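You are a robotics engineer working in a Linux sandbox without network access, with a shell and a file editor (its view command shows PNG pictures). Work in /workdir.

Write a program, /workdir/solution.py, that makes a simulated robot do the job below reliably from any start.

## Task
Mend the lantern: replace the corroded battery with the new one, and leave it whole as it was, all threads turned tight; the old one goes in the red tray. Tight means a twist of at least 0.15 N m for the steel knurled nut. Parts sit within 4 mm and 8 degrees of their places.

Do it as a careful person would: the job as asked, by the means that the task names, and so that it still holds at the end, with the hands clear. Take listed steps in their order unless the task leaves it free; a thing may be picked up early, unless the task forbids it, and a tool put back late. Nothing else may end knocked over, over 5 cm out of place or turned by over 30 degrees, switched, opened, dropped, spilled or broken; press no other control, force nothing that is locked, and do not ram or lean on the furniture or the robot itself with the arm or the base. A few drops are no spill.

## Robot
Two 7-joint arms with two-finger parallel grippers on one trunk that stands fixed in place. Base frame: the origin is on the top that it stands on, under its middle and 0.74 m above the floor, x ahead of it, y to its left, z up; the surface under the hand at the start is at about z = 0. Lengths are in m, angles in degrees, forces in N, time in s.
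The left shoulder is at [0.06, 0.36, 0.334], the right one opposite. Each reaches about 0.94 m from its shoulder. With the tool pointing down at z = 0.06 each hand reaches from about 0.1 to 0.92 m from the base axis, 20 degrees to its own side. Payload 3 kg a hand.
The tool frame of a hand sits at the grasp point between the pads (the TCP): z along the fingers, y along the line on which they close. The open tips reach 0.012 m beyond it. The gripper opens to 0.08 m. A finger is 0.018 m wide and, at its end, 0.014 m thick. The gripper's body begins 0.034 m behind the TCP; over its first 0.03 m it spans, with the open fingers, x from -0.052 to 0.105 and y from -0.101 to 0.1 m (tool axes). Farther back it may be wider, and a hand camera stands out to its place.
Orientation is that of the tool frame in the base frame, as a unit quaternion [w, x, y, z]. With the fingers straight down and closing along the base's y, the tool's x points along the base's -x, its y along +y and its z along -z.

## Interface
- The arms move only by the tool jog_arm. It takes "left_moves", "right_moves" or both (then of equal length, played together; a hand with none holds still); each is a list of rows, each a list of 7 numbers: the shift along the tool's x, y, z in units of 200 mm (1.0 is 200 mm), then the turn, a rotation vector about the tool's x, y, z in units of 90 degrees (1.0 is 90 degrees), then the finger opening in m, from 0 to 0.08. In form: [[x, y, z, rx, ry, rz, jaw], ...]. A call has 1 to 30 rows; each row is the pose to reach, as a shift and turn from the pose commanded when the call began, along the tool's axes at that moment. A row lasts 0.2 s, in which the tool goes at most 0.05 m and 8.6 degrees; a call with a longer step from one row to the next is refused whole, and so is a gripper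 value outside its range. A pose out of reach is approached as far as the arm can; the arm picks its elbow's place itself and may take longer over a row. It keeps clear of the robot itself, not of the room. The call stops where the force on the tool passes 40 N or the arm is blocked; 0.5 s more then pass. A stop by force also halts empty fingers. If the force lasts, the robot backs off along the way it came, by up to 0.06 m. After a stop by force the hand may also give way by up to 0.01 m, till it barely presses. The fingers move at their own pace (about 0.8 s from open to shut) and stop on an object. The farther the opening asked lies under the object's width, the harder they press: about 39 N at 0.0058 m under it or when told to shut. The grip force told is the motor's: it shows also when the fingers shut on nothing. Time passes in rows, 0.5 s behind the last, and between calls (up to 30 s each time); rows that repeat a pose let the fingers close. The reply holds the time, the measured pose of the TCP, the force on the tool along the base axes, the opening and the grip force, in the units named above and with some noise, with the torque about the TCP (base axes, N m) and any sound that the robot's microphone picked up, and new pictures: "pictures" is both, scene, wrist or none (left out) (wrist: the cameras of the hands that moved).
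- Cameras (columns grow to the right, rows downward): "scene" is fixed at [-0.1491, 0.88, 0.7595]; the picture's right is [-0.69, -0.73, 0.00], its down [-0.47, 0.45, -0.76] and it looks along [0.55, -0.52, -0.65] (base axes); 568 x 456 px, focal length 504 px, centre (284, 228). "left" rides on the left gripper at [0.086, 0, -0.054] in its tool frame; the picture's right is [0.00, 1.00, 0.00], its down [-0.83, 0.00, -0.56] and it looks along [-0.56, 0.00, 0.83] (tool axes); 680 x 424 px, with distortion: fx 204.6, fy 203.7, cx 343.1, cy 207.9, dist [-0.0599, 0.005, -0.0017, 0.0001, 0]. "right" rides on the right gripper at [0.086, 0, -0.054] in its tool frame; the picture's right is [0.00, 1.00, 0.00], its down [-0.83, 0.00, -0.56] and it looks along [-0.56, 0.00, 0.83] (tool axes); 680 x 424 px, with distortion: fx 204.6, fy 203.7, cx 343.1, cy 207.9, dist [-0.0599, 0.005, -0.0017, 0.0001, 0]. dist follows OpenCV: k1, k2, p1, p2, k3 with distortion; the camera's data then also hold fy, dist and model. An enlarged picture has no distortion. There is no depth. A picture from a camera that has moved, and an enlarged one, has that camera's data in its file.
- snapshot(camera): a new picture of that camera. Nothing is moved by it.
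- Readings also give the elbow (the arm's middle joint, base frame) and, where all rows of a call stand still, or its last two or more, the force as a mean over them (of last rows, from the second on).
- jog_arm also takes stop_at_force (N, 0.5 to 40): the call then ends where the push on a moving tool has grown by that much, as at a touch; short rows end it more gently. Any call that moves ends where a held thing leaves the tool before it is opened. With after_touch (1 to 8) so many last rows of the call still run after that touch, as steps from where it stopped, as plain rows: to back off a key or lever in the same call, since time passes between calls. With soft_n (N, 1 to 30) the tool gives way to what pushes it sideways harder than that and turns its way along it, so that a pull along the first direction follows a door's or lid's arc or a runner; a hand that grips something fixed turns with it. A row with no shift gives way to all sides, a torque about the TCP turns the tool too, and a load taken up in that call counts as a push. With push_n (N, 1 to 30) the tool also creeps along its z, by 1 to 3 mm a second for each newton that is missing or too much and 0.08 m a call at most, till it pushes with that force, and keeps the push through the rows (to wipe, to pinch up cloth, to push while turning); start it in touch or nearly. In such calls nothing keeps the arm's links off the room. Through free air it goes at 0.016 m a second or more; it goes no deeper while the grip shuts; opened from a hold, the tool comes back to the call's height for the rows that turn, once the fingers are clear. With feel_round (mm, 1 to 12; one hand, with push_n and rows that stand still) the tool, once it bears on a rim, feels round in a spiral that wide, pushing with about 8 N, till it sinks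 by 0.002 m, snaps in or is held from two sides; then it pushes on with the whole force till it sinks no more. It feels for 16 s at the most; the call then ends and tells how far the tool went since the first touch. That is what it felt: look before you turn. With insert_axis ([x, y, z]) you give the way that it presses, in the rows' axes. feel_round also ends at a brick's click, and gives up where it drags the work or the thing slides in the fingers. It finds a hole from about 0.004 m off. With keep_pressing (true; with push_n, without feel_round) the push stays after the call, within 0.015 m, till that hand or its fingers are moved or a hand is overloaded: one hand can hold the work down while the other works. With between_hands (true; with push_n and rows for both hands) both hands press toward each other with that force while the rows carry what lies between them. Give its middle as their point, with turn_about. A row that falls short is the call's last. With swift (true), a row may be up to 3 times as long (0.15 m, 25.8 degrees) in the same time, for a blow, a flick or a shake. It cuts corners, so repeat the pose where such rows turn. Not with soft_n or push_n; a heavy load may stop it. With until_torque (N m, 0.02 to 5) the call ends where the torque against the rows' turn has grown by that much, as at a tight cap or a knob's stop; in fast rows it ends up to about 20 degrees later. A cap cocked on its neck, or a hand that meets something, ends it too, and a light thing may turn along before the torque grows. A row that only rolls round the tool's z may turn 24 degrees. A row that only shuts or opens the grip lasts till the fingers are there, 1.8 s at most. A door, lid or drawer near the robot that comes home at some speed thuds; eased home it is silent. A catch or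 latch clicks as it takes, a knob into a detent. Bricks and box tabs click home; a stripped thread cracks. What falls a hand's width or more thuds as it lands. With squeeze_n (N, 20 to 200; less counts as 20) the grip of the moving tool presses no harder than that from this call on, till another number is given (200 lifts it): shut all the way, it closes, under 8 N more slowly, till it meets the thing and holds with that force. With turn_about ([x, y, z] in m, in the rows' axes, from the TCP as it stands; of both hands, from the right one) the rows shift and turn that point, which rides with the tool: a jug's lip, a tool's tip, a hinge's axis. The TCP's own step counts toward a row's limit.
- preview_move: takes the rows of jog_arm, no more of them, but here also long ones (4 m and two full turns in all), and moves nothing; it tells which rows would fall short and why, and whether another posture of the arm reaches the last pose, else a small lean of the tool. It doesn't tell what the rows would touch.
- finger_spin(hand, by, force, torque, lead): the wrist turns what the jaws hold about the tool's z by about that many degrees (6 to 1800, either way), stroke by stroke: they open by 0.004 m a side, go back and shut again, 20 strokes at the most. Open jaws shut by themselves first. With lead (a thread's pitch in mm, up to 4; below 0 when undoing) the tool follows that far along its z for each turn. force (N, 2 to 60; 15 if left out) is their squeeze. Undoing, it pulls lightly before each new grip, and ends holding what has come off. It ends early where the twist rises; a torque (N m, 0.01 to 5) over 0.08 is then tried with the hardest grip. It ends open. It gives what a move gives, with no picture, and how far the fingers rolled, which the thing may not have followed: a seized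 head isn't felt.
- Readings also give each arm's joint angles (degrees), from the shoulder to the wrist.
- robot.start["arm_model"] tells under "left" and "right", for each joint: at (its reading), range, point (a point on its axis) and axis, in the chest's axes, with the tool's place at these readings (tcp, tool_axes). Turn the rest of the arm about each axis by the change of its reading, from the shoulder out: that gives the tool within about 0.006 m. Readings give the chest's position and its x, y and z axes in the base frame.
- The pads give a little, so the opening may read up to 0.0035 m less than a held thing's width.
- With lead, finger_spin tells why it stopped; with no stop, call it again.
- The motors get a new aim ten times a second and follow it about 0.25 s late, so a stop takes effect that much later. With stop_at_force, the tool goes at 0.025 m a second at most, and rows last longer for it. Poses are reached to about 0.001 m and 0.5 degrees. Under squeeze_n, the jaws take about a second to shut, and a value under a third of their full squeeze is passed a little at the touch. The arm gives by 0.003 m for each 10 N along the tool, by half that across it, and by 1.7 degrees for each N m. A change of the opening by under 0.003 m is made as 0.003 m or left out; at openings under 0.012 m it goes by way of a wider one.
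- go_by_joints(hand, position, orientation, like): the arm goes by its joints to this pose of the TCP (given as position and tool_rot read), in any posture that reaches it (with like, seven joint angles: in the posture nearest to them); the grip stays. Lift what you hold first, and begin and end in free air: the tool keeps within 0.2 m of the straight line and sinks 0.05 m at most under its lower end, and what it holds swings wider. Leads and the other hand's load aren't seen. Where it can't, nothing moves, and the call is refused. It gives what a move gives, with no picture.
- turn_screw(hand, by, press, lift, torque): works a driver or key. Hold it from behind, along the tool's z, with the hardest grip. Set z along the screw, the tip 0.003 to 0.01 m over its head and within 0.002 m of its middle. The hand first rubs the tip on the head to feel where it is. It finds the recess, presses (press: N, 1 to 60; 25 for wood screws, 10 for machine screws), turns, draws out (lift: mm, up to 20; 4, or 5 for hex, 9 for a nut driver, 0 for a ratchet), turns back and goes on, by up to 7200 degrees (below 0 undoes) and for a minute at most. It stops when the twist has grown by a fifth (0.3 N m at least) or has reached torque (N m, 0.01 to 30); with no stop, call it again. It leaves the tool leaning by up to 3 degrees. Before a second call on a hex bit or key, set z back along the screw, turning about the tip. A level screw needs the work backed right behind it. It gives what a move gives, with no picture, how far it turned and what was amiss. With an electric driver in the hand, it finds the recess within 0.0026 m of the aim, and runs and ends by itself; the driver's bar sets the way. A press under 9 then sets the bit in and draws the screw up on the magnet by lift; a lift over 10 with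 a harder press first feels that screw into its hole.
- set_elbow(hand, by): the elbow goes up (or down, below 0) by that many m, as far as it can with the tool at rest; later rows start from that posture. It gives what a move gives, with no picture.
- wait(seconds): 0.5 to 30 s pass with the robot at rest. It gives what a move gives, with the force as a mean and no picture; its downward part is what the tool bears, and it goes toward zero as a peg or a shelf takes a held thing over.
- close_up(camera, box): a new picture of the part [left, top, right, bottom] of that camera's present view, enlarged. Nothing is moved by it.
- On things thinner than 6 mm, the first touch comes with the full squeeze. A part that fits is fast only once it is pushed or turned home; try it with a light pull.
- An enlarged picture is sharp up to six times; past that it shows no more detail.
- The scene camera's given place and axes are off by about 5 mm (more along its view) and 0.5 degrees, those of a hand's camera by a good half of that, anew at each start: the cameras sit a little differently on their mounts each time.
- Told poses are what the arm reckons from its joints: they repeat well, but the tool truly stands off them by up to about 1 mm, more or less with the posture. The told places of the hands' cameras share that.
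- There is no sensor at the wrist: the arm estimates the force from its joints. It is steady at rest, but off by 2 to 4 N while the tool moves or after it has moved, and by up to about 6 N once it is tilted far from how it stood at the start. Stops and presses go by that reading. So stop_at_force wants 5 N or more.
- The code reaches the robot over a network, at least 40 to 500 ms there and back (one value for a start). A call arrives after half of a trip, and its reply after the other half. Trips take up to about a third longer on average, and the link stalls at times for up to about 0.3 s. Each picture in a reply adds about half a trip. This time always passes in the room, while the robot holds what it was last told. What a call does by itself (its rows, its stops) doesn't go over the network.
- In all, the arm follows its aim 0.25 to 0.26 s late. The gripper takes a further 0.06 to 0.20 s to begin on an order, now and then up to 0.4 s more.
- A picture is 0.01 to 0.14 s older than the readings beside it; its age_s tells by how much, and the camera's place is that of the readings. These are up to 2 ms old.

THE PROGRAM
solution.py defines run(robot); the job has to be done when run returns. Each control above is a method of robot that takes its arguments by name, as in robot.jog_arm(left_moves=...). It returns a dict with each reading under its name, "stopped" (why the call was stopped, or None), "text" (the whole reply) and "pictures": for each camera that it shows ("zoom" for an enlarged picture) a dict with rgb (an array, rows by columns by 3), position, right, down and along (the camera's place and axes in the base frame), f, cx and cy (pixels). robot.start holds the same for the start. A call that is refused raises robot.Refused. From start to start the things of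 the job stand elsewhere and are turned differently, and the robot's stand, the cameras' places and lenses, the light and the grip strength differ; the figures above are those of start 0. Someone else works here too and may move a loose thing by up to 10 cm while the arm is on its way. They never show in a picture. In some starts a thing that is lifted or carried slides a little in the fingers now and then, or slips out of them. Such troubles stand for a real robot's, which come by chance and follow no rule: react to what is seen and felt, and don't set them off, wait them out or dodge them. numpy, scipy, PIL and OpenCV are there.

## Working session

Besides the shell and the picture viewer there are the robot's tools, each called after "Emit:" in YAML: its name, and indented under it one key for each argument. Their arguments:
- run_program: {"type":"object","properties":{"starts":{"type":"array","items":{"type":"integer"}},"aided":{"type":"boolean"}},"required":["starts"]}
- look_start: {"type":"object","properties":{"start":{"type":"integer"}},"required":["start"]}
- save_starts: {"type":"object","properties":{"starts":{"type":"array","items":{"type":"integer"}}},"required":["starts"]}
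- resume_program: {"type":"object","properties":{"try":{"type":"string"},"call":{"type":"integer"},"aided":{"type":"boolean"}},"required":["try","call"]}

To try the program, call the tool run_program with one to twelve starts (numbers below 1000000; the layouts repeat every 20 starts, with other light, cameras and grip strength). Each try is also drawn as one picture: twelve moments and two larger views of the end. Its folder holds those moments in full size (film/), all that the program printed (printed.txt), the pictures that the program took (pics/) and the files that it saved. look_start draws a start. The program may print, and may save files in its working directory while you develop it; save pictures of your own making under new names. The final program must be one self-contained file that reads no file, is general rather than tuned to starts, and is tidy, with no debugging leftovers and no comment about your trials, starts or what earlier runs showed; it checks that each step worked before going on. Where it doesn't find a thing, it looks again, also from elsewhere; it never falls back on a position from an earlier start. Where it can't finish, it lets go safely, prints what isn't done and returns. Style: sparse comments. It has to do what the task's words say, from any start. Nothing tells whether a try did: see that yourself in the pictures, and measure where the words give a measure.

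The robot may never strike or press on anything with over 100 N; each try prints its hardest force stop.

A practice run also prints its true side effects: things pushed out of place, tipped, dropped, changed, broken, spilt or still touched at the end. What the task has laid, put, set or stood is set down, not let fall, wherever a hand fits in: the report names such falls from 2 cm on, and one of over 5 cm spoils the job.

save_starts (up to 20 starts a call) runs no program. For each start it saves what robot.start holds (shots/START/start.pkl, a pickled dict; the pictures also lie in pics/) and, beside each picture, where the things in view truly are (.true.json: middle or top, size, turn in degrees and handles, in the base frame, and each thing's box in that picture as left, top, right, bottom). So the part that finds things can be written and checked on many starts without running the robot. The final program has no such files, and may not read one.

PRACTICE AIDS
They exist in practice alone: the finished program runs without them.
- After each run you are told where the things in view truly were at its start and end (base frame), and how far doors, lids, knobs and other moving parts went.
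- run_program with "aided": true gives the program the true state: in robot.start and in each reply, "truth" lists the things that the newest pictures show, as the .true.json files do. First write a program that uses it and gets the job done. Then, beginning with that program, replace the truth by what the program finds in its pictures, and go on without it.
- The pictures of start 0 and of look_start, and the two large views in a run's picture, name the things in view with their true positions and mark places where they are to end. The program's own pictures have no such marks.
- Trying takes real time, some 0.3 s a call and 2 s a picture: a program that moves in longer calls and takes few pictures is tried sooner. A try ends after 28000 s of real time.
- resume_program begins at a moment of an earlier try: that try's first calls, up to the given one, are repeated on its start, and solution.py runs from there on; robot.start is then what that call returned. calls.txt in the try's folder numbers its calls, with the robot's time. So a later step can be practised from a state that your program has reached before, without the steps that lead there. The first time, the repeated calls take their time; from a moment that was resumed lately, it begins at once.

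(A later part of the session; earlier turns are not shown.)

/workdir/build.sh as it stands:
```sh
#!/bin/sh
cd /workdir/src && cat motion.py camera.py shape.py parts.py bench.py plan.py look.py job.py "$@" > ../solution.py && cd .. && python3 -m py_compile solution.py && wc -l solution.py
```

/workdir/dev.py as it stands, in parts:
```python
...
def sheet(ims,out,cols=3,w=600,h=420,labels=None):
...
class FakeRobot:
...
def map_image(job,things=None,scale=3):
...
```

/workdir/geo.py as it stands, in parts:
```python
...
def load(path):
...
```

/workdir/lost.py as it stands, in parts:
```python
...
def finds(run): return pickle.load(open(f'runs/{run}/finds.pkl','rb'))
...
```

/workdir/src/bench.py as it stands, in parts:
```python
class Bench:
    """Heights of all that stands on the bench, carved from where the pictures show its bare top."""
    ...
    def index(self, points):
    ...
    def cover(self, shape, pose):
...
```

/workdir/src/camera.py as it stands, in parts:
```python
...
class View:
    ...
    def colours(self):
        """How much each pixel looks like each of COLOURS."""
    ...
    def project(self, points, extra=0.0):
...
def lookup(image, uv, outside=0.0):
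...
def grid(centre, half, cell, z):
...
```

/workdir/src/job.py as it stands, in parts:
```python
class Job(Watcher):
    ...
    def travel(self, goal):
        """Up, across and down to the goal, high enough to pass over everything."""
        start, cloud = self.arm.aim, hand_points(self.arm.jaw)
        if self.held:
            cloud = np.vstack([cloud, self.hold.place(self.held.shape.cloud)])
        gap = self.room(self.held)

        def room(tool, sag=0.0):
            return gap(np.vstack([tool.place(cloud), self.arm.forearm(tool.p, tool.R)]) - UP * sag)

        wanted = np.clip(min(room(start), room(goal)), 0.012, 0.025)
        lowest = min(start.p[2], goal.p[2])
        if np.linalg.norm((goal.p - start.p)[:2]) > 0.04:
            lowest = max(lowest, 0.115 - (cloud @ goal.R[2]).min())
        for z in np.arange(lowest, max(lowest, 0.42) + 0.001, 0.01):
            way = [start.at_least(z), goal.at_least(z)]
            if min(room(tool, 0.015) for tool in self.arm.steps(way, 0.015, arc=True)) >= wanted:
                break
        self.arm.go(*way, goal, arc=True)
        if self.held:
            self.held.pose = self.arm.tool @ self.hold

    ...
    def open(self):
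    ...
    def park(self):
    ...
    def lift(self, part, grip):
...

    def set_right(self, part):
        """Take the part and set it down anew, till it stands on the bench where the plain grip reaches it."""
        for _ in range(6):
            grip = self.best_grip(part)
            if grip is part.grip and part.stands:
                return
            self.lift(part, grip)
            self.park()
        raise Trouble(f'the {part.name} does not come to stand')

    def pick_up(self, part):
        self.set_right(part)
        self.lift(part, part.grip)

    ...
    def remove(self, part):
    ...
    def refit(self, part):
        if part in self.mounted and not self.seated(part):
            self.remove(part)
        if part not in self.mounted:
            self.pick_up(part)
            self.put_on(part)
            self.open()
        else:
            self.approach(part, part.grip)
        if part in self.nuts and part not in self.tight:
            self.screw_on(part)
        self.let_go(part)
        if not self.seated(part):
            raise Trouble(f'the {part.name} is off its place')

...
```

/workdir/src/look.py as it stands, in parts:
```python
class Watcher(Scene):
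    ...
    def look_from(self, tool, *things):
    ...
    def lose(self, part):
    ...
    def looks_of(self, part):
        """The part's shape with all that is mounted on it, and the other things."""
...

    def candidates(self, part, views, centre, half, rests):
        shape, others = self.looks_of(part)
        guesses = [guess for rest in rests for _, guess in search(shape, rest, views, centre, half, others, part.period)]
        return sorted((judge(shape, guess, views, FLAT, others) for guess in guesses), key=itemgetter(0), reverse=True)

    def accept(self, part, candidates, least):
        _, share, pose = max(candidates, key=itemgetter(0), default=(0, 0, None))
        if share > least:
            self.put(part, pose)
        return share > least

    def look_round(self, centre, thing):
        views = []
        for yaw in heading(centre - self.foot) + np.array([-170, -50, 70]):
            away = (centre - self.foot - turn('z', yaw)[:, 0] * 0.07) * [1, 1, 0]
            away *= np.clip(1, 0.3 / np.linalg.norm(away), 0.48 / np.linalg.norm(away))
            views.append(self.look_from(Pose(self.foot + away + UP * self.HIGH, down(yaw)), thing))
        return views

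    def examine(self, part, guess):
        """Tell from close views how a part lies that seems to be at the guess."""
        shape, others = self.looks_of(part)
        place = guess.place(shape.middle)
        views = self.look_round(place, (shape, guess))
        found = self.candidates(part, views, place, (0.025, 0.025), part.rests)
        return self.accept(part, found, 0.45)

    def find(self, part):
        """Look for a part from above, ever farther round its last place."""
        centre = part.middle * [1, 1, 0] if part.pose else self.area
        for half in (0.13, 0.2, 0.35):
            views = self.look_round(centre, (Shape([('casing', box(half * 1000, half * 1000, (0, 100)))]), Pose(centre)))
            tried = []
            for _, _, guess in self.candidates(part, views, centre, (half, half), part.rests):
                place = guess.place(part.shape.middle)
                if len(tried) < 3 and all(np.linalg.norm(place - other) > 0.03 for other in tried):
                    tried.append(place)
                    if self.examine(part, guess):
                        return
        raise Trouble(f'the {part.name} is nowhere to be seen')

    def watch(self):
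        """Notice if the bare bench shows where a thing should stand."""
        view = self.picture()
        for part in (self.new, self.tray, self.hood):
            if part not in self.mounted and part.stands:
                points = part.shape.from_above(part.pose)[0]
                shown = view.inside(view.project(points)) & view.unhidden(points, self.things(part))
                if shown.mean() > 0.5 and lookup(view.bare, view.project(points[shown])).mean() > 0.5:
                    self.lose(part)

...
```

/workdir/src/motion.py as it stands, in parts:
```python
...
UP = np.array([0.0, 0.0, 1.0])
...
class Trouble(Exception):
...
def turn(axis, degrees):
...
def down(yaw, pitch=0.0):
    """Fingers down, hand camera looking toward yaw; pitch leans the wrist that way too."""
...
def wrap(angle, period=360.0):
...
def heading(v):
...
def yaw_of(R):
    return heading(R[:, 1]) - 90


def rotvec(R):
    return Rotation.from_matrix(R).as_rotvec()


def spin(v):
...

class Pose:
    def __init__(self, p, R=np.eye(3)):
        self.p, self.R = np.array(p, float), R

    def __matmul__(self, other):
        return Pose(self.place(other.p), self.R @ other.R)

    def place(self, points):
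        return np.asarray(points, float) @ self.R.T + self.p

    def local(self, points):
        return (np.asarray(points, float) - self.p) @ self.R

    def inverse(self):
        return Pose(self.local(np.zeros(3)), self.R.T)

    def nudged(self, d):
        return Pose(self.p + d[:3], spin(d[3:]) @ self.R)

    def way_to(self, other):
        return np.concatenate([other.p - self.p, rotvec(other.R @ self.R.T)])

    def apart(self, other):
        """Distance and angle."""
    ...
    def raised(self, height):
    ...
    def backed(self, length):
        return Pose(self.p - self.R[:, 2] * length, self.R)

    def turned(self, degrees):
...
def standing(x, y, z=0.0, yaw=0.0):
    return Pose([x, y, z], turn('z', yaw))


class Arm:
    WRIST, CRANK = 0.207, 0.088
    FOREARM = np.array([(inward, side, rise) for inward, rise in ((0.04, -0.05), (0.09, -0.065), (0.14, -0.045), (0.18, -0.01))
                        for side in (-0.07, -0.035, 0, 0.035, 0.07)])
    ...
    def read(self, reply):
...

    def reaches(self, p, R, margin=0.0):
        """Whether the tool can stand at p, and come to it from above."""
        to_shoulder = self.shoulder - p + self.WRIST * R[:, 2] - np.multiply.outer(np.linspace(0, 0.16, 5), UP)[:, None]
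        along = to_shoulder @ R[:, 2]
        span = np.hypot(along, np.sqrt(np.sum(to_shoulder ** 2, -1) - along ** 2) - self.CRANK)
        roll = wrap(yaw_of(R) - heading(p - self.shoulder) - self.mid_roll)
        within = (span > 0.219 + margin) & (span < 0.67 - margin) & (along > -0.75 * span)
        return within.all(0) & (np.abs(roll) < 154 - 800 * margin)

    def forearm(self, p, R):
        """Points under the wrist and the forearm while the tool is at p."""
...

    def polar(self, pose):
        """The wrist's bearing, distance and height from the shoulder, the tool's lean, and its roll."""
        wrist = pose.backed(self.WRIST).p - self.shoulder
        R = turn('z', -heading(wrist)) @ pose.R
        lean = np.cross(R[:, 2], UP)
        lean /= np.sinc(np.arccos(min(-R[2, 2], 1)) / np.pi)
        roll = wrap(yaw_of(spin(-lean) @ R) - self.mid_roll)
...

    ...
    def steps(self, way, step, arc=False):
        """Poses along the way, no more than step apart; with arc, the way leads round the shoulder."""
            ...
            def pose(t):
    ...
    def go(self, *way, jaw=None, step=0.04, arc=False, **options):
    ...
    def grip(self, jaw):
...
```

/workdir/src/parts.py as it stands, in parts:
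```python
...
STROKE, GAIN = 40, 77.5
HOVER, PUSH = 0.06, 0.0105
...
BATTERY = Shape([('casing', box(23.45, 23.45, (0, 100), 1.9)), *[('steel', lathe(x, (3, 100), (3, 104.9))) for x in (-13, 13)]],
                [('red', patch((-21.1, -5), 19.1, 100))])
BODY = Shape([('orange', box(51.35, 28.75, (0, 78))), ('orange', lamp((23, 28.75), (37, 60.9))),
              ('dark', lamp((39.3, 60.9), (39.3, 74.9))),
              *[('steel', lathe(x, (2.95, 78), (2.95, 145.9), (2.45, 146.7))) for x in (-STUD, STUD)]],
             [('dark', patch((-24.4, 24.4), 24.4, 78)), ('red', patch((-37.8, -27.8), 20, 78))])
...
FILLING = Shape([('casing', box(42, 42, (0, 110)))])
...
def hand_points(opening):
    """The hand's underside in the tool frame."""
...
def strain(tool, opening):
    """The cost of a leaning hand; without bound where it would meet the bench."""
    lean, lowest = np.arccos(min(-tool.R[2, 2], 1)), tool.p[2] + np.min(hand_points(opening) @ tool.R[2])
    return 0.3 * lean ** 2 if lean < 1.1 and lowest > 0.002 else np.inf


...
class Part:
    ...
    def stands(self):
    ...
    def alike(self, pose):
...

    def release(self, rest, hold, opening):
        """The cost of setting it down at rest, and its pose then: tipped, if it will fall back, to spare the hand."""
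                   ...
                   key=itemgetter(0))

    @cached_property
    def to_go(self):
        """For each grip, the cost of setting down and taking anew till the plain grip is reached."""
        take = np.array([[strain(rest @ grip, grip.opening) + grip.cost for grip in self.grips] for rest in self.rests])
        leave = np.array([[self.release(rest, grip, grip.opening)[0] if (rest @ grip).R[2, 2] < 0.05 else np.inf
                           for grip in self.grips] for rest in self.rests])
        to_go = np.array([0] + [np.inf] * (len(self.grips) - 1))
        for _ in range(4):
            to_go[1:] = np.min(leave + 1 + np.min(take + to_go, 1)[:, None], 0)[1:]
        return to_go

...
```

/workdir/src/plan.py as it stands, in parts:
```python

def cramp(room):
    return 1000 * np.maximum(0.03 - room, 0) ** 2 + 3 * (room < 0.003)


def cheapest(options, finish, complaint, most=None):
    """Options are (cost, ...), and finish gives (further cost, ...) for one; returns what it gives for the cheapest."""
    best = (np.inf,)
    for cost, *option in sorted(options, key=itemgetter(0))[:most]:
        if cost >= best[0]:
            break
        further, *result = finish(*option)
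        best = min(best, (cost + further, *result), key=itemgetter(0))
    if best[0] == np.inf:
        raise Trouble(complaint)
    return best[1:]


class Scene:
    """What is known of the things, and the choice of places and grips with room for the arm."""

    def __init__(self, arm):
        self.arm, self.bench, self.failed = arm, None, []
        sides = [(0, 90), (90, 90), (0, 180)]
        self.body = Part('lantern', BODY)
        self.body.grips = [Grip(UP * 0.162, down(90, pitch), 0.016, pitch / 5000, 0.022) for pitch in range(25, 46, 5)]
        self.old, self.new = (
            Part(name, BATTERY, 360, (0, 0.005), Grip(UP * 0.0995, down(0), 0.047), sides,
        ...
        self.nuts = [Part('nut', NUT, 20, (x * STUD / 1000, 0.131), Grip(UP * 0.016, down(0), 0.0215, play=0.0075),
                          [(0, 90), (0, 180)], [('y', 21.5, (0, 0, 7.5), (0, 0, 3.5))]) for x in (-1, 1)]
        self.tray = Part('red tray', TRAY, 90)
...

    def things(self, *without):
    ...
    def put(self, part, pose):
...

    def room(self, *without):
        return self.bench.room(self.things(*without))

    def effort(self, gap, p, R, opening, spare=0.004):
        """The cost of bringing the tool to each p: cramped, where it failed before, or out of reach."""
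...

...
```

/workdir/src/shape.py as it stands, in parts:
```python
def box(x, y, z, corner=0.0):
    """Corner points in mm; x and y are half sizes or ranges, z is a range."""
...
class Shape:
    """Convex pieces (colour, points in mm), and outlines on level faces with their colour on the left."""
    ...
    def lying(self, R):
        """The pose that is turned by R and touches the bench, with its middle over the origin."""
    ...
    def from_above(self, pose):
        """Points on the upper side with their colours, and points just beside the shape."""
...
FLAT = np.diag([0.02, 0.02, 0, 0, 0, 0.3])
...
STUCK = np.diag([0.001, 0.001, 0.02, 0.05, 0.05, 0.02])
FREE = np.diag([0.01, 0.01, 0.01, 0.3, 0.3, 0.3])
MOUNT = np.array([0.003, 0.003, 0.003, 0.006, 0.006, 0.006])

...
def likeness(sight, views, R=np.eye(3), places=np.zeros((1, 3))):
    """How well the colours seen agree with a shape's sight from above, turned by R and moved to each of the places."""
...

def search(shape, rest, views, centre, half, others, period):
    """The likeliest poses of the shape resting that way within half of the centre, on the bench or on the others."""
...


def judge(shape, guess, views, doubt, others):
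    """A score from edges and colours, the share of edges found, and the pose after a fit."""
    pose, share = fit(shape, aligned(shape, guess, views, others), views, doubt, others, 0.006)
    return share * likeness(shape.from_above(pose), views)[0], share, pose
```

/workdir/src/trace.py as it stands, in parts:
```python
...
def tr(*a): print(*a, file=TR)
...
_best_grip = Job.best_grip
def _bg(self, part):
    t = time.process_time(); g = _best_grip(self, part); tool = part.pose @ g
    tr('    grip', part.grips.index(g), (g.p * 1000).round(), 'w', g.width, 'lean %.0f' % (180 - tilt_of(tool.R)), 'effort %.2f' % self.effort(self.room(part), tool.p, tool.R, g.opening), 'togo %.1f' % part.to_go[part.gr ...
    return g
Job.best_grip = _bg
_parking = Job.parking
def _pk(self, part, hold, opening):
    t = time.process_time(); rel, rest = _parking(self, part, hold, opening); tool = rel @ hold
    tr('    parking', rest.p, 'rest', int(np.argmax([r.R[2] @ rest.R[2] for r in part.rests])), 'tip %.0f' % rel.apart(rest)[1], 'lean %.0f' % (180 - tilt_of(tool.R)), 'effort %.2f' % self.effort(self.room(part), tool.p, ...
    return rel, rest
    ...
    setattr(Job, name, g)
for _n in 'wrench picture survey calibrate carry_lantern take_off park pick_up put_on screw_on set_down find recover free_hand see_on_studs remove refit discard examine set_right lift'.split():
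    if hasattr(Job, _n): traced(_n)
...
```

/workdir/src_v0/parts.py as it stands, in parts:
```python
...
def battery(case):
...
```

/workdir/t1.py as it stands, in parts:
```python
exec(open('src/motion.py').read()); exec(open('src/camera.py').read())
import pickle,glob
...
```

View /workdir/v/m.png

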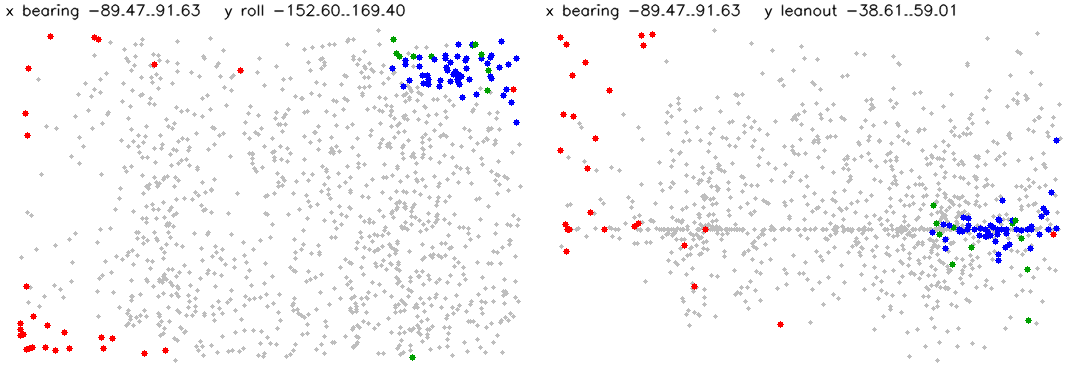

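```bash
cd /workdir && cp -r src src_v2 && python3 - <<'EOF'
import re
def sub(f, a, b, n=1):
    s=open('src/'+f).read(); assert s.count(a)>=1, (f,a); assert n==0 or s.count(a)==n, (f,a,s.count(a)); open('src/'+f,'w').write(s.replace(a,b))
sub('motion.py','''    return heading(R[:, 1]) - 90''','''    return heading(R[..., 1]) - 90''')
sub('motion.py','''class Pose:
    def __init__(self, p, R=np.eye(3)):
        self.p, self.R = np.array(p, float), R

    def __matmul__(self, other):
        return Pose(self.place(other.p), self.R @ other.R)

    def place(self, points):
        return np.asarray(points, float) @ self.R.T + self.p
''','''class Pose:
    """A pose; for weighing many at once, p and R may be stacks."""

    def __init__(self, p, R=np.eye(3)):
        self.p, self.R = np.array(p, float), R

    def __matmul__(self, other):
        return Pose(self.p + self.R @ other.p, self.R @ other.R)

    def __getitem__(self, index):
        return Pose(self.p[index], self.R[index])

    def place(self, points):
        return np.asarray(points, float) @ np.swapaxes(self.R, -1, -2) + (self.p if self.p.ndim == 1 else self.p[:, None])
''')
sub('motion.py','self.p - self.R[:, 2] * length','self.p - self.R[..., 2] * length')
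sub('motion.py','''    return Pose([x, y, z], turn('z', yaw))
''','''    return Pose([x, y, z], turn('z', yaw))


def every(places, turns):
    return Pose(np.repeat(places, len(turns), 0), np.tile(turns, (len(places), 1, 1)))
''')
s=open('src/motion.py').read()
a=s.index('    def reaches'); b=s.index('    def polar')
s=s[:a]+'''    def reaches(self, tool, margin=0.0):
        """Whether the tool can stand so, and come there from above."""
        to_shoulder = np.array([self.shoulder - tool.backed(self.WRIST).p - UP * rise for rise in np.linspace(0, 0.16, 5)])
        along = np.sum(to_shoulder * tool.R[..., 2], -1)
        span = np.hypot(along, np.sqrt(np.sum(to_shoulder ** 2, -1) - along ** 2) - self.CRANK)
        roll = wrap(yaw_of(tool.R) - heading(tool.p - self.shoulder) - self.mid_roll)
        within = (span > 0.219 + margin) & (span < 0.67 - margin) & (along > -0.75 * span)
        return within.all(0) & (np.abs(roll) < 154 - 800 * margin)

    def underside(self, tool, opening):
        """Points under the hand, the wrist and the forearm."""
        wrist = tool.backed(self.WRIST).p
        inward = (self.shoulder - wrist) * [1, 1, 0]
        inward /= np.linalg.norm(inward, axis=-1, keepdims=True)
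        axes = np.stack(np.broadcast_arrays(inward, np.cross(UP, inward), UP), -1)
        return np.concatenate([tool.place(hand_points(opening)), Pose(wrist, axes).place(self.FOREARM)], -2)

'''+s[b:]
s=s.replace("lean /= np.sinc(np.arccos(min(-R[2, 2], 1)) / np.pi)","lean /= np.sinc(lean_of(R) / np.pi)")
s=s.replace('''def rotvec(R):''','''def lean_of(R):
    return np.arccos(np.clip(-R[2, 2], -1, 1))


def rotvec(R):''')
open('src/motion.py','w').write(s)
sub('parts.py','np.arccos(min(-tool.R[2, 2], 1))','lean_of(tool.R)')
sub('parts.py','np.min(leave + 1 + np.min','np.min(leave + 3 + np.min')
s=open('src/bench.py').read()
a=s.index('    def room')
s=s[:a]+'''    def is_open(self, points):
        return ndimage.minimum_filter(self.height, 7)[self.index(points)] < 0.015

    def room(self, things):
        """A function that tells how near a set of points comes to anything as high as they."""
        height = np.max([self.height, *[self.cover(*thing) for thing in things]], 0)
        layers = [(height <= max(z - 0.002, 0)).astype(np.uint8) for z in np.arange(0, 0.3, 0.0025)]
        gaps = (np.minimum([cv2.distanceTransform(layer, cv2.DIST_L2, 5) for layer in layers], 40) - 0.5) * self.CELL

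        def gap(points):
            level = np.clip(points[..., 2] / 0.0025, 0, len(layers) - 1).astype(int)
            return gaps[(level, *self.index(points))].min(-1)
        return gap
'''
open('src/bench.py','w').write(s)
s=open('src/plan.py').read()
a=s.index('def cramp'); b=s.index('class Scene')
s=s[:a]+'''def cramp(room):
    return np.where(room < 0.003, np.inf, 1000 * np.maximum(0.03 - room, 0) ** 2)


def cheapest(options, finish):
    """Options are (cost, ...), and finish gives (further cost, ...) for one; returns the least sum with what goes with it."""
    best = (np.inf,)
    for cost, *option in sorted(options, key=itemgetter(0)):
        if cost >= best[0]:
            break
        further, *result = finish(*option)
        best = min(best, (cost + further, *result), key=itemgetter(0))
    return best


def least(costs, poses):
    return (costs.min(), poses[costs.argmin()]) if len(costs) else (np.inf, None)


def chosen(best, complaint):
    if best[0] == np.inf:
        raise Trouble(complaint)
    return best[1] if len(best) == 2 else best[1:]


'''+s[b:]
a=s.index('    def effort')
s=s[:a]+'''    def effort(self, gap, tool, opening, spare=0.004):
        """The cost of bringing the tool there: cramped, close to the trunk, where it failed before, or out of reach."""
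        way = (tool, tool.backed(HOVER))
        cost = cramp(np.min([gap(self.arm.underside(pose, opening)) for pose in way], 0))
        cost += heading(tool.p - self.arm.shoulder) < -50
        for other in self.failed:
            cost += (np.linalg.norm(tool.p - other.p, axis=-1) < 0.03) & (np.sum(tool.R * other.R, (-1, -2)) > 2.9)
        return np.where(np.all([self.arm.reaches(pose, spare) for pose in way], 0), cost, np.inf)

    def spots(self, gap, places, yaws, cloud, tools):
        """The poses on the places that have room for a cloud of points and for the tool's poses with it, and their costs."""
        spots = every(places[gap(places[:, None]) > 0.01], [turn('z', yaw) for yaw in yaws])
        spots = spots[np.all([self.arm.reaches(spots @ tool) for tool, _ in tools], 0)]
        costs = cramp(gap(spots.place(cloud)) - 0.004)
        for tool, opening in tools:
            spots, costs = spots[costs < np.inf], costs[costs < np.inf]
            costs = np.maximum(costs, self.effort(gap, spots @ tool, opening, 0.008))
        return spots[costs < np.inf], costs[costs < np.inf]

    def parking(self, part, hold, opening):
        """The part's pose as it is let go and as it then lies: near the lantern, and nearer to its plain grip."""
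        gap = self.bench.room([*self.things(part), (FILLING, self.tray.pose)])
        places = self.bench.cells[::3, ::3].reshape(-1, 3)
        places = places[(places[:, 1] > 0.08) & (heading(places - self.arm.shoulder) > -50)]

        def lay(release, rest, takings):
            spots, costs = self.spots(gap, places, range(0, 360, 20), rest.place(part.shape.cloud), [(release @ hold, opening)])
            costs += 3 * np.sum((spots.p - self.body.pose.p) ** 2, 1) - 0.003 * np.sum((spots @ release).R * part.pose.R, (1, 2))
            cost, *spot = cheapest(takings, lambda grip: least(
                costs + self.effort(gap, spots @ rest @ grip, grip.opening, 0.008), spots))
            return cost - takings[0][0], *[pose @ way for pose in spot for way in (release, rest)]

        options = []
        for rest in part.rests:
            cost, release = part.release(rest, hold, opening)
            takings = sorted(part.takings(rest), key=itemgetter(0))[:24]
            options.append((cost + takings[0][0], release, rest, takings))
        return chosen(cheapest(options, lay), f'no free place for the {part.name}')

    def best_grip(self, part):
        """The grip that leads soonest to the plain one, if any is in reach; a nut is taken to stand as suits that grip."""
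        gap, poses = self.room(part), part.alike(part.pose) if part in self.nuts else [part.pose]

        def finish(pose, grip):
            return self.effort(gap, pose @ grip, grip.opening) + (pose @ grip).apart(self.arm.tool)[1] / 20000, pose, grip
        cost, *choice = cheapest([(cost, pose, grip) for pose in poses for cost, grip in part.takings(pose)], finish)
        if cost < np.inf:
            part.pose, grip = choice
            return grip

    def way_out(self, part):
        """Where the shut fingers bear on a part, and the shift that drags it into the open."""
        gap, top = self.room(part), part.shape.from_above(part.pose)[0]
        point = top[np.linalg.norm((top - part.middle)[:, :2], axis=1).argmin()]
        tools = every([point], [down(yaw, pitch) for yaw in range(0, 360, 15) for pitch in range(-40, 31, 10)]).backed(0.012)
        costs = self.effort(gap, tools, 0.0) + 1 + tools.R[:, 2, 2]

        def finish(shift):
            return *least(costs + self.effort(gap, Pose(tools.p + shift, tools.R), 0.0), tools), shift
        shifts = [turn('z', yaw)[:, 0] * 0.07 for yaw in range(0, 360, 20)]
        return chosen(cheapest([(sum(50 * max(0.15 - gap(point[None] * [1, 1, 0] + shift * k), 0) ** 2 for k in (0.3, 0.6, 1)),
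                                 shift) for shift in shifts], finish), f'the {part.name} is out of reach')

    def lantern_grip(self, *poses):
        gap = self.room(self.body, *self.mounted)
        return chosen(cheapest([(grip.cost, grip) for grip in self.body.grips],
                               lambda grip: (max(self.effort(gap, pose @ grip, grip.opening) for pose in poses), grip)),
                      'no grip on the lantern is in reach')

    def work_place(self, hold):
        """Where the upright hand reaches the whole lantern, with a free way there and room round the new battery."""
        gap, start = self.room(self.body, *self.mounted), self.body.pose
        tools = [(hold, hold.opening)] + [(part.seat @ part.grip, part.grip.opening) for part in (self.old, self.handle)]
        tools += [(nut.seat @ nut.grip.turned(side * STROKE), nut.grip.opening) for nut in self.nuts for side in (-1, 1)]
        places = grid(start.p + [0.08, 0, 0], (0.14, 0.2), 0.01, 0.0).reshape(-1, 3)
        spots, costs = self.spots(gap, places, start.yaw + np.arange(-60, 61, 10), self.whole.cloud, tools)
        costs += np.linalg.norm(spots.p - start.p, axis=1) + 0.0005 * np.abs(wrap(heading(spots.R[..., 0]) - start.yaw))

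        def finish(pose):
            way = np.array([gap((tool @ hold.inverse()).place(self.whole.cloud))
                            for tool in self.arm.steps([start @ hold, pose @ hold], 0.015)]).clip(0.003)
            beside = np.linalg.norm((pose.place(BODY.cloud) - self.new.pose.p)[:, :2], axis=1).min()
            return np.mean(cramp(way)) + cramp(2 * way.min()) + 3 * (way.min() == 0.003) + 50 * max(0.12 - beside, 0) ** 2, pose
        return chosen(cheapest([(costs[k], spots[k]) for k in costs.argsort()[:600]], finish),
                      'no free place to work on the lantern')

    def tray_place(self, hold):
        """The old battery's pose as it is let go in the tray, leaning no more than reach demands, and as it then stands."""
        gap = self.room(self.old)
        places = every(self.tray.pose.place(grid((0, 0), (0.02, 0.02), 0.01, 0.004).reshape(-1, 3)), [np.eye(3)])
        outward = turn('z', heading(self.tray.pose.p - self.arm.shoulder))[:, 1]

        def finish(lean, yaw):
            release = BATTERY.lying(spin(outward * np.radians(lean)) @ turn('z', yaw))
            cost, place = least(self.effort(gap, places @ release @ hold, self.old.grip.opening, 0.008)
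                                + np.linalg.norm(places.p - self.tray.pose.p, axis=1), places)
            return cost, place @ release, place @ standing(*release.p[:2], 0, yaw)
        return chosen(cheapest([(0.01 * lean + 0.0001 * abs(wrap(yaw - self.old.pose.yaw)), lean, yaw)
                                for lean, yaw in product(range(0, 17, 2), range(0, 360, 15))], finish),
                      'the tray is out of reach')
'''
open('src/plan.py','w').write(s)
EOF
grep -n "least\b" src/*.py | grep -v "at_least" | cut -c1-140
```

```text
src/look.py:63:    def accept(self, part, candidates, least):
src/look.py:65:        if share > least:
src/look.py:67:        return share > least
src/parts.py:86:    for angle, back, side, least in product(range(0, 360, 10), (-0.008, 0.0, 0.004, 0.008), (1, -1), (0.01, 0.6)):
src/parts.py:88:        p = (middle - np.sign(z) * (np.abs(z) > least) * span) / 1000 - z * back
src/plan.py:8:    """Options are (cost, ...), and finish gives (further cost, ...) for one; returns the least sum with what goes with it."""
src/plan.py:18:def least(costs, poses):
src/plan.py:110:            cost, *spot = cheapest(takings, lambda grip: least(
src/plan.py:140:            return *least(costs + self.effort(gap, Pose(tools.p + shift, tools.R), 0.0), tools), shift
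src/plan.py:176:            cost, place = least(self.effort(gap, places @ release @ hold, self.old.grip.opening, 0.008)
```

```bash
cd /workdir && sed -i 's/\bleast(/best_of(/' src/plan.py && sed -i 's/at_best_of(/at_least(/' src/plan.py && cat > ed.py <<'EOF'
def sub(f, a, b, n=1):
    s=open('/workdir/src/'+f).read(); assert s.count(a)>=1, (f,a); assert n==0 or s.count(a)==n, (f,a,s.count(a)); open('/workdir/src/'+f,'w').write(s.replace(a,b))
def between(f, a, b, new):
    s=open('/workdir/src/'+f).read(); i=s.index(a); j=s.index(b,i) if b else len(s); open('/workdir/src/'+f,'w').write(s[:i]+new+s[j:])
EOF
python3 - <<'EOF'
from ed import *
between('shape.py','def search(','def judge','''def search(shape, rest, views, centre, half, others, period, bench=None):
    """The likeliest poses of the shape resting that way within half of the centre, on the bench or on the others."""
    sight = points, tint, _ = shape.from_above(rest)
    cell = min(np.ptp(points[:, :2], axis=0).min() / 6, 0.008)
    places = grid(centre, half, cell, 0.0)
    places[..., 2] = np.max([places[..., 2], *[other.top(pose, places)[0] for other, pose in others]], 0)
    key = points[tint == tint.min()]
    seen = [lookup(v.colours[tint.min()], v.project(places + UP * np.median(key[:, 2])), np.nan) for v in views]
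    away = ndimage.distance_transform_edt(np.nansum(np.subtract(seen, 0.5), 0) <= 0) * cell
    places = places[(away < np.hypot(*key[:, :2].T).min() + 1.5 * cell) & (bench.is_open(places) if bench else True)]
    for twin in (pose.place(shape.middle) for other, pose in others if other is shape):
        places = places[np.linalg.norm((places - twin)[:, :2], axis=1) > 4 * cell]
    places = places[::len(places) // 3000 + 1]
    period = period if abs(rest.R[2, 2]) > 0.99 else 360
    yaws = np.arange(0, period, max(12, 60 * cell / np.abs(points[:, :2]).max()))
    scores = np.array([likeness(sight, views, turn('z', yaw), places) for yaw in yaws]) if len(places) else np.zeros(1)
    found = []
    while len(found) < 4 and scores.max() > 0.2:
        i, j = np.unravel_index(scores.argmax(), scores.shape)
        found.append((scores.max(), standing(*places[j], yaws[i]) @ rest))
        scores[np.ix_(np.abs(wrap(yaws - yaws[i], period)) < 30, np.linalg.norm(places - places[j], axis=1) < 0.02)] = 0
    return found


''')
between('look.py','    def candidates','    def watch','''    def candidates(self, part, views, centre, half, rests):
        shape, others = self.looks_of(part)
        guesses = [(score - 0.1 * k, guess) for rest in rests for k, (score, guess)
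                   in enumerate(search(shape, rest, views, centre, half, others, part.period, self.bench))]
        return sorted((judge(shape, guess, views, FLAT, others) for _, guess in sorted(guesses, key=itemgetter(0))[-7:]),
                      key=itemgetter(0), reverse=True)

    def accept(self, part, candidates, least):
        _, share, pose = candidates[0] if candidates else (0, 0, None)
        if share > least:
            self.put(part, pose)
        return share > least

    def look_round(self, centre, thing):
        views = []
        for yaw in heading(centre - self.foot) + np.array([-170, -50, 70]):
            away = (centre - self.foot - turn('z', yaw)[:, 0] * 0.07) * [1, 1, 0]
            away *= np.clip(1, 0.3 / np.linalg.norm(away), min(0.6 / np.linalg.norm(away), 0.48 / max(away[0], 0.1)))
            views.append(self.look_from(Pose(self.foot + away + UP * self.HIGH, down(yaw)), thing))
        return views

    def examine(self, part, guess):
        """The ways a part may lie that seems to be at the guess, from close views."""
        shape = self.looks_of(part)[0]
        place = guess.place(shape.middle)
        return self.candidates(part, self.look_round(place, (shape, guess)), place, (0.025, 0.025), part.rests)

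    def find(self, part):
        """Look for a part from above, ever farther round its last place. False: its colours show, but it lies askew."""
        centre = part.middle * [1, 1, 0] if part.pose else self.area
        for half in (0.13, 0.2, 0.35):
            views = self.look_round(centre, (Shape([('casing', box(half * 1000, half * 1000, (0, 100)))]), Pose(centre)))
            tried, unclear = [], []
            for _, _, guess in self.candidates(part, views, centre, (half, half), part.rests):
                place = guess.place(part.shape.middle)
                if len(tried) < 3 and all(np.linalg.norm(place - other) > 0.03 for other in tried):
                    tried.append(place)
                    found = self.examine(part, guess)
                    if self.accept(part, found, 0.45):
                        return True
                    unclear += [(score, share, pose) for score, share, pose in found[:1]
                                if score > 0.55 * share and pose.place(part.shape.corners)[:, 2].min() < 0.006]
            if part not in (self.body, self.tray) and self.accept(part, unclear, 0.0):
                return False
        raise Trouble(f'the {part.name} is nowhere to be seen')

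''')
sub('shape.py','FREE = np.diag([0.01, 0.01, 0.01, 0.3, 0.3, 0.3])\n','')
sub('shape.py','def judge(shape, guess, views, doubt, others):','def judge(shape, guess, views, others):')
sub('shape.py','views, others), views, doubt, others, 0.006)','views, others), views, FLAT, others, 0.006)')
sub('look.py','judge(shape, guess, views, FLAT, others)','judge(shape, guess, views, others)')
sub('job.py','''np.vstack([tool.place(cloud), self.arm.forearm(tool.p, tool.R)]) - UP * sag)''','''np.vstack([self.arm.underside(tool, self.arm.jaw), tool.place(cloud)]) - UP * sag)''')
sub('job.py','''        self.arm.go(*way, goal, arc=True)
''','''        self.arm.go(*way, arc=True)
        if self.arm.go(goal, arc=True, stop_at_force=15):
            raise Trouble('the hand met something on its way')
''')
between('job.py','    def set_right','    def pick_up','''    def drag(self, part):
        """Draw a part that cannot be taken into the open, under the finger tips."""
        self.goal, shift = self.way_out(part)
        self.arm.jaw = 0.0
        self.travel(self.goal.backed(HOVER))
        if self.arm.go(self.goal.backed(-0.01), step=0.004, stop_at_force=9):
            self.arm.go(Pose(self.arm.aim.p + shift, self.arm.aim.R), step=0.004, pressing=True)
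            part.pose = Pose(shift) @ part.pose
        self.lose(part)

    def set_right(self, part):
        """Take the part and set it down anew, till it stands on the bench where the plain grip reaches it."""
        for _ in range(6):
            grip = self.best_grip(part)
            if grip is part.grip and part.stands:
                return
            if not grip:
                self.drag(part)
            self.lift(part, grip)
            self.park()
            if grip is not part.grip and not self.accept(part, self.examine(part, part.pose), 0.45):
                self.lose(part)
        raise Trouble(f'the {part.name} does not come to stand')

''')
sub('job.py','''            if part not in self.mounted:
                self.find(part)
''','''            if part not in self.mounted and not self.find(part):
                self.drag(part)
''')
sub('trace.py','''g = _best_grip(self, part); tool = part.pose @ g
''','''g = _best_grip(self, part)
    if not g: return tr('    grip none')
    tool = part.pose @ g
''')
sub('trace.py','tool.p, tool.R, g.opening','tool, g.opening'); sub('trace.py','tool.p, tool.R, opening','tool, opening')
sub('trace.py','set_right lift','set_right lift drag')
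EOF
./build.sh trace.py && cat > mc.py <<'EOF'
from dev import *
import collections
def world(run):
    job=Job(FakeRobot(int(run.split('start')[1]))); F=pickle.load(open(f'runs/{run}/finds.pkl','rb')); f=F[3]
    for p,q in zip(job.parts,f['poses']): p.pose=Pose(*q) if q else None
    b=job.bench=Bench.__new__(Bench); b.cells=grid(job.arm.shoulder[:2]+[0.3,0.0],(0.36,0.55),b.CELL,0.0); b.height=pickle.load(open(f'runs/{run}/height.pkl','rb'))
    for p in job.mounted: p.pose=job.body.pose@p.seat
    return job
def chain(job,part,log):
    for _ in range(7):
        g=job.best_grip(part)
        if g is part.grip and part.stands: return True
        if not g:
            try: tool,shift=job.way_out(part)
            except Trouble: log.append('STUCK'); return False
            log.append('drag'); part.pose=Pose(shift)@part.pose; continue
        try: rel,rest=job.parking(part,g,g.opening)
        except Trouble: log.append('NOPARK'); return False
        part.pose=rest; log.append('r%d'%int(np.argmax([r.R[2]@rest.R[2] for r in part.rests])))
    log.append('LOOP')
if __name__=='__main__':
  rng=np.random.default_rng(0)
  for run in sys.argv[1:]:
    job=world(run); print(run,job.body.pose.p)
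    for part in (*job.nuts,job.handle,job.hood,job.bridge,job.old):
        job.mounted.remove(part); t=time.time()
        rel,rest=job.parking(part,part.grip,part.grip.opening); part.pose=rest
        print(' ',part.name,rest.p[:2],'%.1fs'%(time.time()-t),end='')
    print()
    for part in (job.nuts[0],job.handle,job.hood,job.bridge,job.new):
        home=part.pose; out=[]; t=time.time()
        for k,rest in enumerate(part.rests):
            if k==0: continue
            part.pose=standing(*home.p[:2],0,rng.uniform(0,360))@rest; log=[f'r{k}']; chain(job,part,log); out.append('>'.join(log))
        part.pose=home; print('  ',part.name,*out,'%.0fs'%(time.time()-t))
EOF
python3 mc.py 022_start105 022_start116
```

```text
1521 solution.py
022_start105 [ 0.3712  0.406  -0.    ]
  nut [0.3449 0.5901] 1.5s  nut [0.3749 0.2001] 1.1s  handle [0.3899 0.6651] 0.8s  hood [0.3149 0.1551] 1.2s  contact bridge [0.4349 0.1851] 1.5s  corroded battery [0.3899 0.5301] 1.3s
   nut r1>drag>drag>drag>drag>drag>drag>drag>LOOP r2>r2>r2>r1>r1>r1>r1>r1>LOOP 11s
   handle r1>r1>r0>r0 r2>drag>drag>drag>drag>drag>drag>drag>LOOP r3>r3>r3>r3>r3>r3>r3>r3>LOOP r4>r4>r1>r1>r1>r1>r1>r1>LOOP 22s
   hood r1>r1>r0>r0 r2>r2>r0 r3>r3>r1>r1>r0>r0 7s
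   contact bridge r1>r1>r1>r1>r1>r1>r1>r1>LOOP r2>r2>r1>r1>r1>r1>r1>r1>LOOP r3>drag>r3>r3>r3>r3>r3>r3>LOOP 22s
   new battery r1>r0 r2>r0 r3>r3>r3>r3>r3>r3>r3>r3>LOOP 11s
022_start116 [ 0.3793  0.41   -0.    ]
  nut [0.3901 0.1848] 1.3s  nut [0.4651 0.6648] 1.1s  handle [0.3901 0.7098] 0.9s  hood [0.1651 0.6648] 1.2s  contact bridge [0.3451 0.1398] 1.4s  corroded battery [0.4351 0.5148] 1.2s
   nut r1>drag>drag>drag>drag>drag>drag>drag>LOOP r2>r2>r2>r2>r2>r2>r2>r2>LOOP 12s
   handle r1>r1>r2>r2>r2>r2>r2>r2>LOOP r2>r2>r2>r2>r2>r2>r2>r2>LOOP r3>drag>r3>r3>r3>r3>r3>r3>LOOP r4>r1>r1>r2>r2>r2>r2>r2>LOOP 28s
   hood r1>r1>r1>r1>r1>r1>r1>r1>LOOP r2>r0 r3>r3>r3>r1>r1>r1>r1>r1>LOOP 13s
   contact bridge r1>r1>r1>r1>r1>r1>r1>r1>LOOP r2>drag>drag>drag>drag>drag>drag>drag>LOOP r3>r3>r1>r1>r1>r1>r1>r1>LOOP 18s
   new battery r1>r0 r2>r0 r3>r3>r3>r3>r3>r3>r3>r3>LOOP 12s
```

```bash
cd /workdir && cat > t13.py <<'EOF'
from mc import *
ims=[]
for run in ('022_start105','022_start116','022_start107'):
    job=world(run)
    for part in (*job.nuts,job.handle,job.hood,job.bridge):
        job.mounted.remove(part); rel,rest=job.parking(part,part.grip,part.grip.opening); part.pose=rest
    job.mounted.remove(job.old); job.old.pose=job.tray.pose.raised(0.004)
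    ims.append(map_image(job)[0])
sheet(ims,'v/m.png',3,620,410)
for part in (job.nuts[0],job.handle,job.hood,job.bridge,job.new):
    for k,rest in enumerate(part.rests):
        T=sorted(part.takings(rest),key=itemgetter(0)); seen=[]
        for c,g in T:
            R=(rest@g).R; key=(round(float(part.to_go[part.grips.index(g)])/3),int(round(np.degrees(np.arcsin(R[2,0])))))
            if c<T[0][0]+2 and key not in seen: seen.append(key)
        print(part.name,k,len(part.grips),'n',sum(c<T[0][0]+2 for c,g in T),seen)
EOF
python3 t13.py
```

```text
Traceback (most recent call last):
  File "/workdir/t13.py", line 14, in <module>
    R=(rest@g).R; key=(round(float(part.to_go[part.grips.index(g)])/3),int(round(np.degrees(np.arcsin(R[2,0])))))
                       ~~~~~^^^^^^^^^^^^^^^^^^^^^^^^^^^^^^^^^^^^^^^^^^
OverflowError: cannot convert float infinity to integer
```

View /workdir/v/m.png

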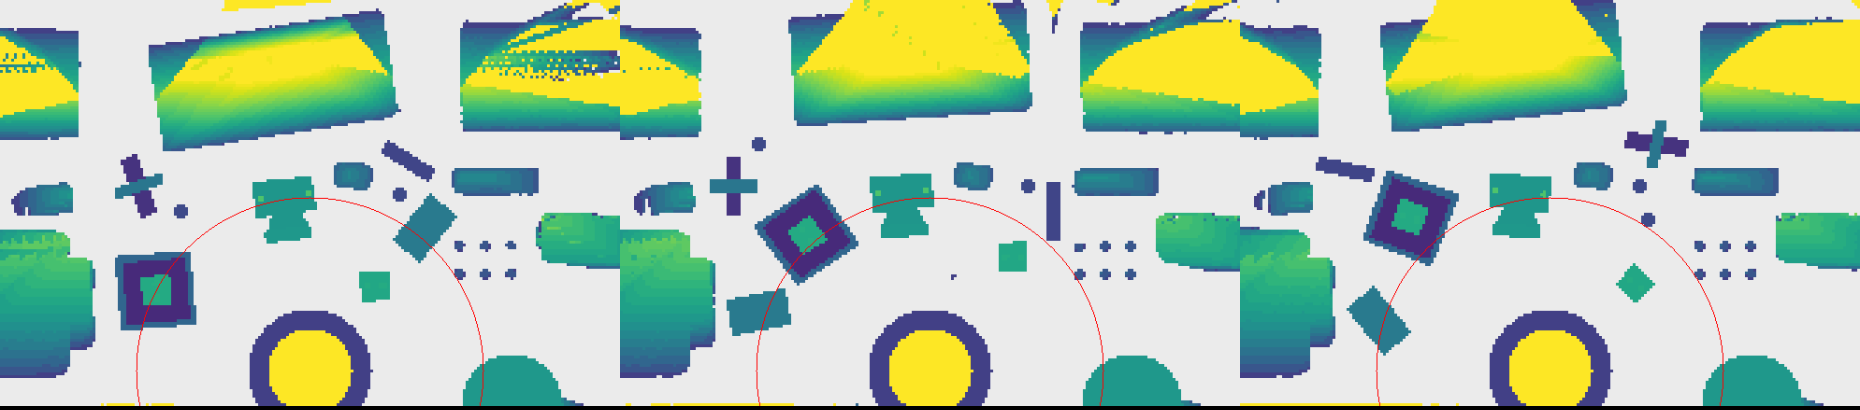

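```bash
cd /workdir && python3 - <<'EOF'
from ed import *
sub('parts.py','return 0.3 * lean ** 2 if','return 0.3 * lean ** 2 + 2 * lean ** 4 if')
between('parts.py','    def release(','    @cached_property\n    def to_go','''    def releases(self, rest, hold, opening):
        """The ways to set it down at rest, as cost and pose: level, or tipped no farther than it will fall back."""
        axis, poses = np.cross(UP, rest.R @ hold.R[:, 2]), []
        for tip in np.radians(np.arange(0, 51, 10)):
            R = spin(axis / (np.linalg.norm(axis) + 1e-9) * tip) @ rest.R
            pivot = self.shape.corners[np.argmin(self.shape.corners @ R[2])]
            poses.append(Pose(rest.place(pivot) * [1, 1, 0] - R @ pivot, R))
        rising = np.cumprod(np.diff([pose.place(self.shape.middle)[2] for pose in poses]) > 0)
        return [(strain(pose @ hold, opening) + 0.2 * k, pose) for k, pose in enumerate(poses[:max(1, rising.sum())])]

''')
sub('parts.py','''        leave = np.array([[self.release(rest, grip, grip.opening)[0] if (rest @ grip).R[2, 2] < 0.05 else np.inf
                           for grip in self.grips] for rest in self.rests])''','''        leave = np.array([[min(cost for cost, _ in self.releases(rest, grip, grip.opening)) if (rest @ grip).R[2, 2] < 0.3
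                           else np.inf for grip in self.grips] for rest in self.rests])''')
sub('plan.py','''            cost, release = part.release(rest, hold, opening)
            takings = sorted(part.takings(rest), key=itemgetter(0))[:24]
            options.append((cost + takings[0][0], release, rest, takings))
''','''            unlike = {grip.R.tobytes(): (cost, grip) for cost, grip in sorted(part.takings(rest), key=itemgetter(0))[::-1]}
            takings = sorted(unlike.values(), key=itemgetter(0))
            options += [(cost + takings[0][0], release, rest, takings) for cost, release in part.releases(rest, hold, opening)]
''')
sub('plan.py',"[('y', 21.5, (0, 0, 7.5), (0, 0, 3.5))])","[('y', 21.5, (0, 0, 7.5), (0, 0, 3.5)), ('z', 14, (0, 0, 7), (0, 0, 0))])")
EOF
python3 - <<'EOF'
s=open('/workdir/mc.py').read()
s=s[:s.index("if __name__")]+'''if __name__=='__main__':
  rng=np.random.default_rng(0)
  for run in sys.argv[1:]:
    job=world(run); print(run,job.body.pose.p)
    for part in (*job.nuts,job.handle,job.hood,job.bridge,job.old,job.new):
        if part is job.old: job.mounted.remove(part); part.pose=job.tray.pose.raised(0.004); continue
        if part in job.mounted:
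            job.mounted.remove(part); rel,part.pose=job.parking(part,part.grip,part.grip.opening)
        home=part.pose; out=[]; t=time.time()
        for k,rest in enumerate(part.rests):
            if k==0: continue
            part.pose=standing(*home.p[:2],0,rng.uniform(0,360))@rest; log=[f'r{k}']; chain(job,part,log); out.append('>'.join(log))
        part.pose=home; print('  ',part.name,*out,'%.0fs'%(time.time()-t))
'''
open('/workdir/mc.py','w').write(s)
EOF
(python3 mc.py 022_start105 022_start107 > v/a.txt 2>&1 & python3 mc.py 022_start116 022_start112 > v/b.txt 2>&1; wait; cat v/a.txt v/b.txt)
```

```text
022_start105 [ 0.3712  0.406  -0.    ]
   nut r1>r0 r2>r1>r0 5s
   nut r1>r0 r2>r1>r0 4s
   handle r1>r2>r0 r2>r0 r3>r0 r4>r1>r0 4s
   hood r1>r0 r2>r0 r3>r1>r0 2s
   contact bridge r1>r0 r2>r2>r1>r0 r3>drag>r3>r1>r0 8s
   new battery r1>r0 r2>r2>r2>r0 r3>r1>r1>r0 11s
022_start107 [0.3782 0.4136 0.    ]
   nut r1>r1>r0 r2>r1>r0 8s
   nut r1>r1>r0 r2>r1>r0 7s
   handle r1>r3>r0 r2>drag>r0 r3>r0 r4>r1>r0 7s
   hood r1>r0 r2>r0 r3>drag>r1>r0 4s
   contact bridge r1>r0 r2>drag>r2>r1>r0 r3>r3>r1>r0 8s
   new battery r1>r1>r0 r2>r2>r0 r3>r2>r0 7s
022_start116 [ 0.3793  0.41   -0.    ]
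   nut r1>r1>r0 r2>r2>r1>r1>r0 13s
   nut r1>r1>r0 r2>r1>r1>r0 10s
   handle r1>r3>r0 r2>drag>drag>drag>drag>drag>drag>drag>LOOP r3>drag>drag>drag>drag>drag>drag>drag>LOOP r4>r1>r3>r0 13s
   hood r1>r0 r2>r2>r2>r0 r3>r3>r1>r0 7s
   contact bridge r1>r0 r2>r2>r1>r0 r3>drag>r3>r1>r0 8s
   new battery r1>r0 r2>r2>r0 r3>r1>r0 5s
022_start112 [ 0.3757  0.4184 -0.    ]
   nut r1>r1>r0 r2>r2>r1>r1>r0 21s
   nut r1>drag>drag>r1>r0 r2>r2>r1>r1>r0 18s
   handle r1>drag>r2>r0 r2>drag>drag>drag>drag>drag>drag>drag>LOOP r3>drag>r0 r4>r1>r2>r0 11s
   hood r1>r0 r2>r2>r2>r2>r2>r2>r2>r2>LOOP r3>r2>r2>r2>r2>r2>r2>r2>LOOP 20s
   contact bridge r1>r0 r2>drag>drag>drag>drag>drag>drag>drag>LOOP r3>r3>r3>r3>r3>r3>r3>r3>LOOP 14s
   new battery r1>r1>r0 r2>r0 r3>r2>r0 4s
```

```bash
cd /workdir && python3 - <<'EOF'
from ed import *
between('plan.py','    def way_out','    def lantern_grip','''    def way_out(self, part):
        """Where the shut fingers bear on a part, and the shift that drags it to where it can be taken."""
        gap, top = self.room(part), part.shape.from_above(part.pose)[0]
        point = top[np.linalg.norm((top - part.middle)[:, :2], axis=1).argmin()]
        tools = every([point], [down(yaw, pitch) for yaw in range(0, 360, 15) for pitch in range(-40, 31, 10)]).backed(0.012)
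        leans = 1 + tools.R[:, 2, 2]
        shifts = np.array([turn('z', yaw)[:, 0] * length for yaw in range(0, 360, 15) for length in (0.06, 0.09, 0.13)])
        way = [every(part.pose.p + k * shifts, [part.pose.R]) for k in (0.25, 0.5, 0.75, 1)]
        costs = np.min([cost + self.effort(gap, way[-1] @ grip, grip.opening, 0.008) for cost, grip in part.choice(part.pose)], 0)
        costs = np.minimum(costs, 30) + np.sum([np.minimum(cramp(gap(pose.place(part.shape.cloud))), 10) for pose in way], 0)

        def finish(shift):
            efforts = [self.effort(gap, Pose(tools.p + k * shift, tools.R), 0.0) for k in (0, 0.5, 1)]
            return *best_of(np.max(efforts, 0) + leans, tools), shift
        return chosen(cheapest(zip(costs + np.linalg.norm(shifts, axis=1), shifts), finish), f'the {part.name} is out of reach')

''')
sub('plan.py','''            unlike = {grip.R.tobytes(): (cost, grip) for cost, grip in sorted(part.takings(rest), key=itemgetter(0))[::-1]}
            takings = sorted(unlike.values(), key=itemgetter(0))
''','''            takings = part.choice(rest)
''')
s=open('src/parts.py').read().rstrip()+'''

    def choice(self, pose):
        """The best of the takings from each direction, the cheapest first."""
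        best = {grip.R.tobytes(): (cost, grip) for cost, grip in sorted(self.takings(pose), key=itemgetter(0))[::-1]}
        return sorted(best.values(), key=itemgetter(0))[:40]
'''
open('src/parts.py','w').write(s)
EOF
(python3 mc.py 022_start116 > v/a.txt 2>&1 & python3 mc.py 022_start112 > v/b.txt 2>&1; wait; cat v/a.txt v/b.txt); ./build.sh trace.py
```

```text
022_start116 [ 0.3793  0.41   -0.    ]
   nut r1>r1>r0 r2>r2>r1>r1>r0 14s
   nut r1>r1>r0 r2>r1>r1>r0 10s
   handle r1>r3>r0 r2>drag>r0 r3>drag>r0 r4>r1>r3>r0 11s
   hood r1>r0 r2>r2>r2>r0 r3>r3>r1>r0 7s
   contact bridge r1>r0 r2>r2>r1>r0 r3>drag>r3>r1>r0 7s
   new battery r1>r0 r2>r2>r0 r3>r1>r0 5s
022_start112 [ 0.3757  0.4184 -0.    ]
   nut r1>r1>r0 r2>r2>r1>r1>r0 19s
   nut r1>r1>r0 r2>r2>r1>r1>r0 17s
   handle r1>r1>r2>r0 r2>drag>r2>r0 r3>drag>r0 r4>drag>r1>r2>r0 14s
   hood r1>r0 r2>r2>r2>r2>r2>r2>r2>r2>LOOP r3>r3>r1>r0 13s
   contact bridge r1>r0 r2>drag>drag>drag>drag>drag>drag>drag>LOOP r3>r3>r1>r0 9s
   new battery r1>r0 r2>r0 r3>r2>r0 3s
1527 solution.py
```

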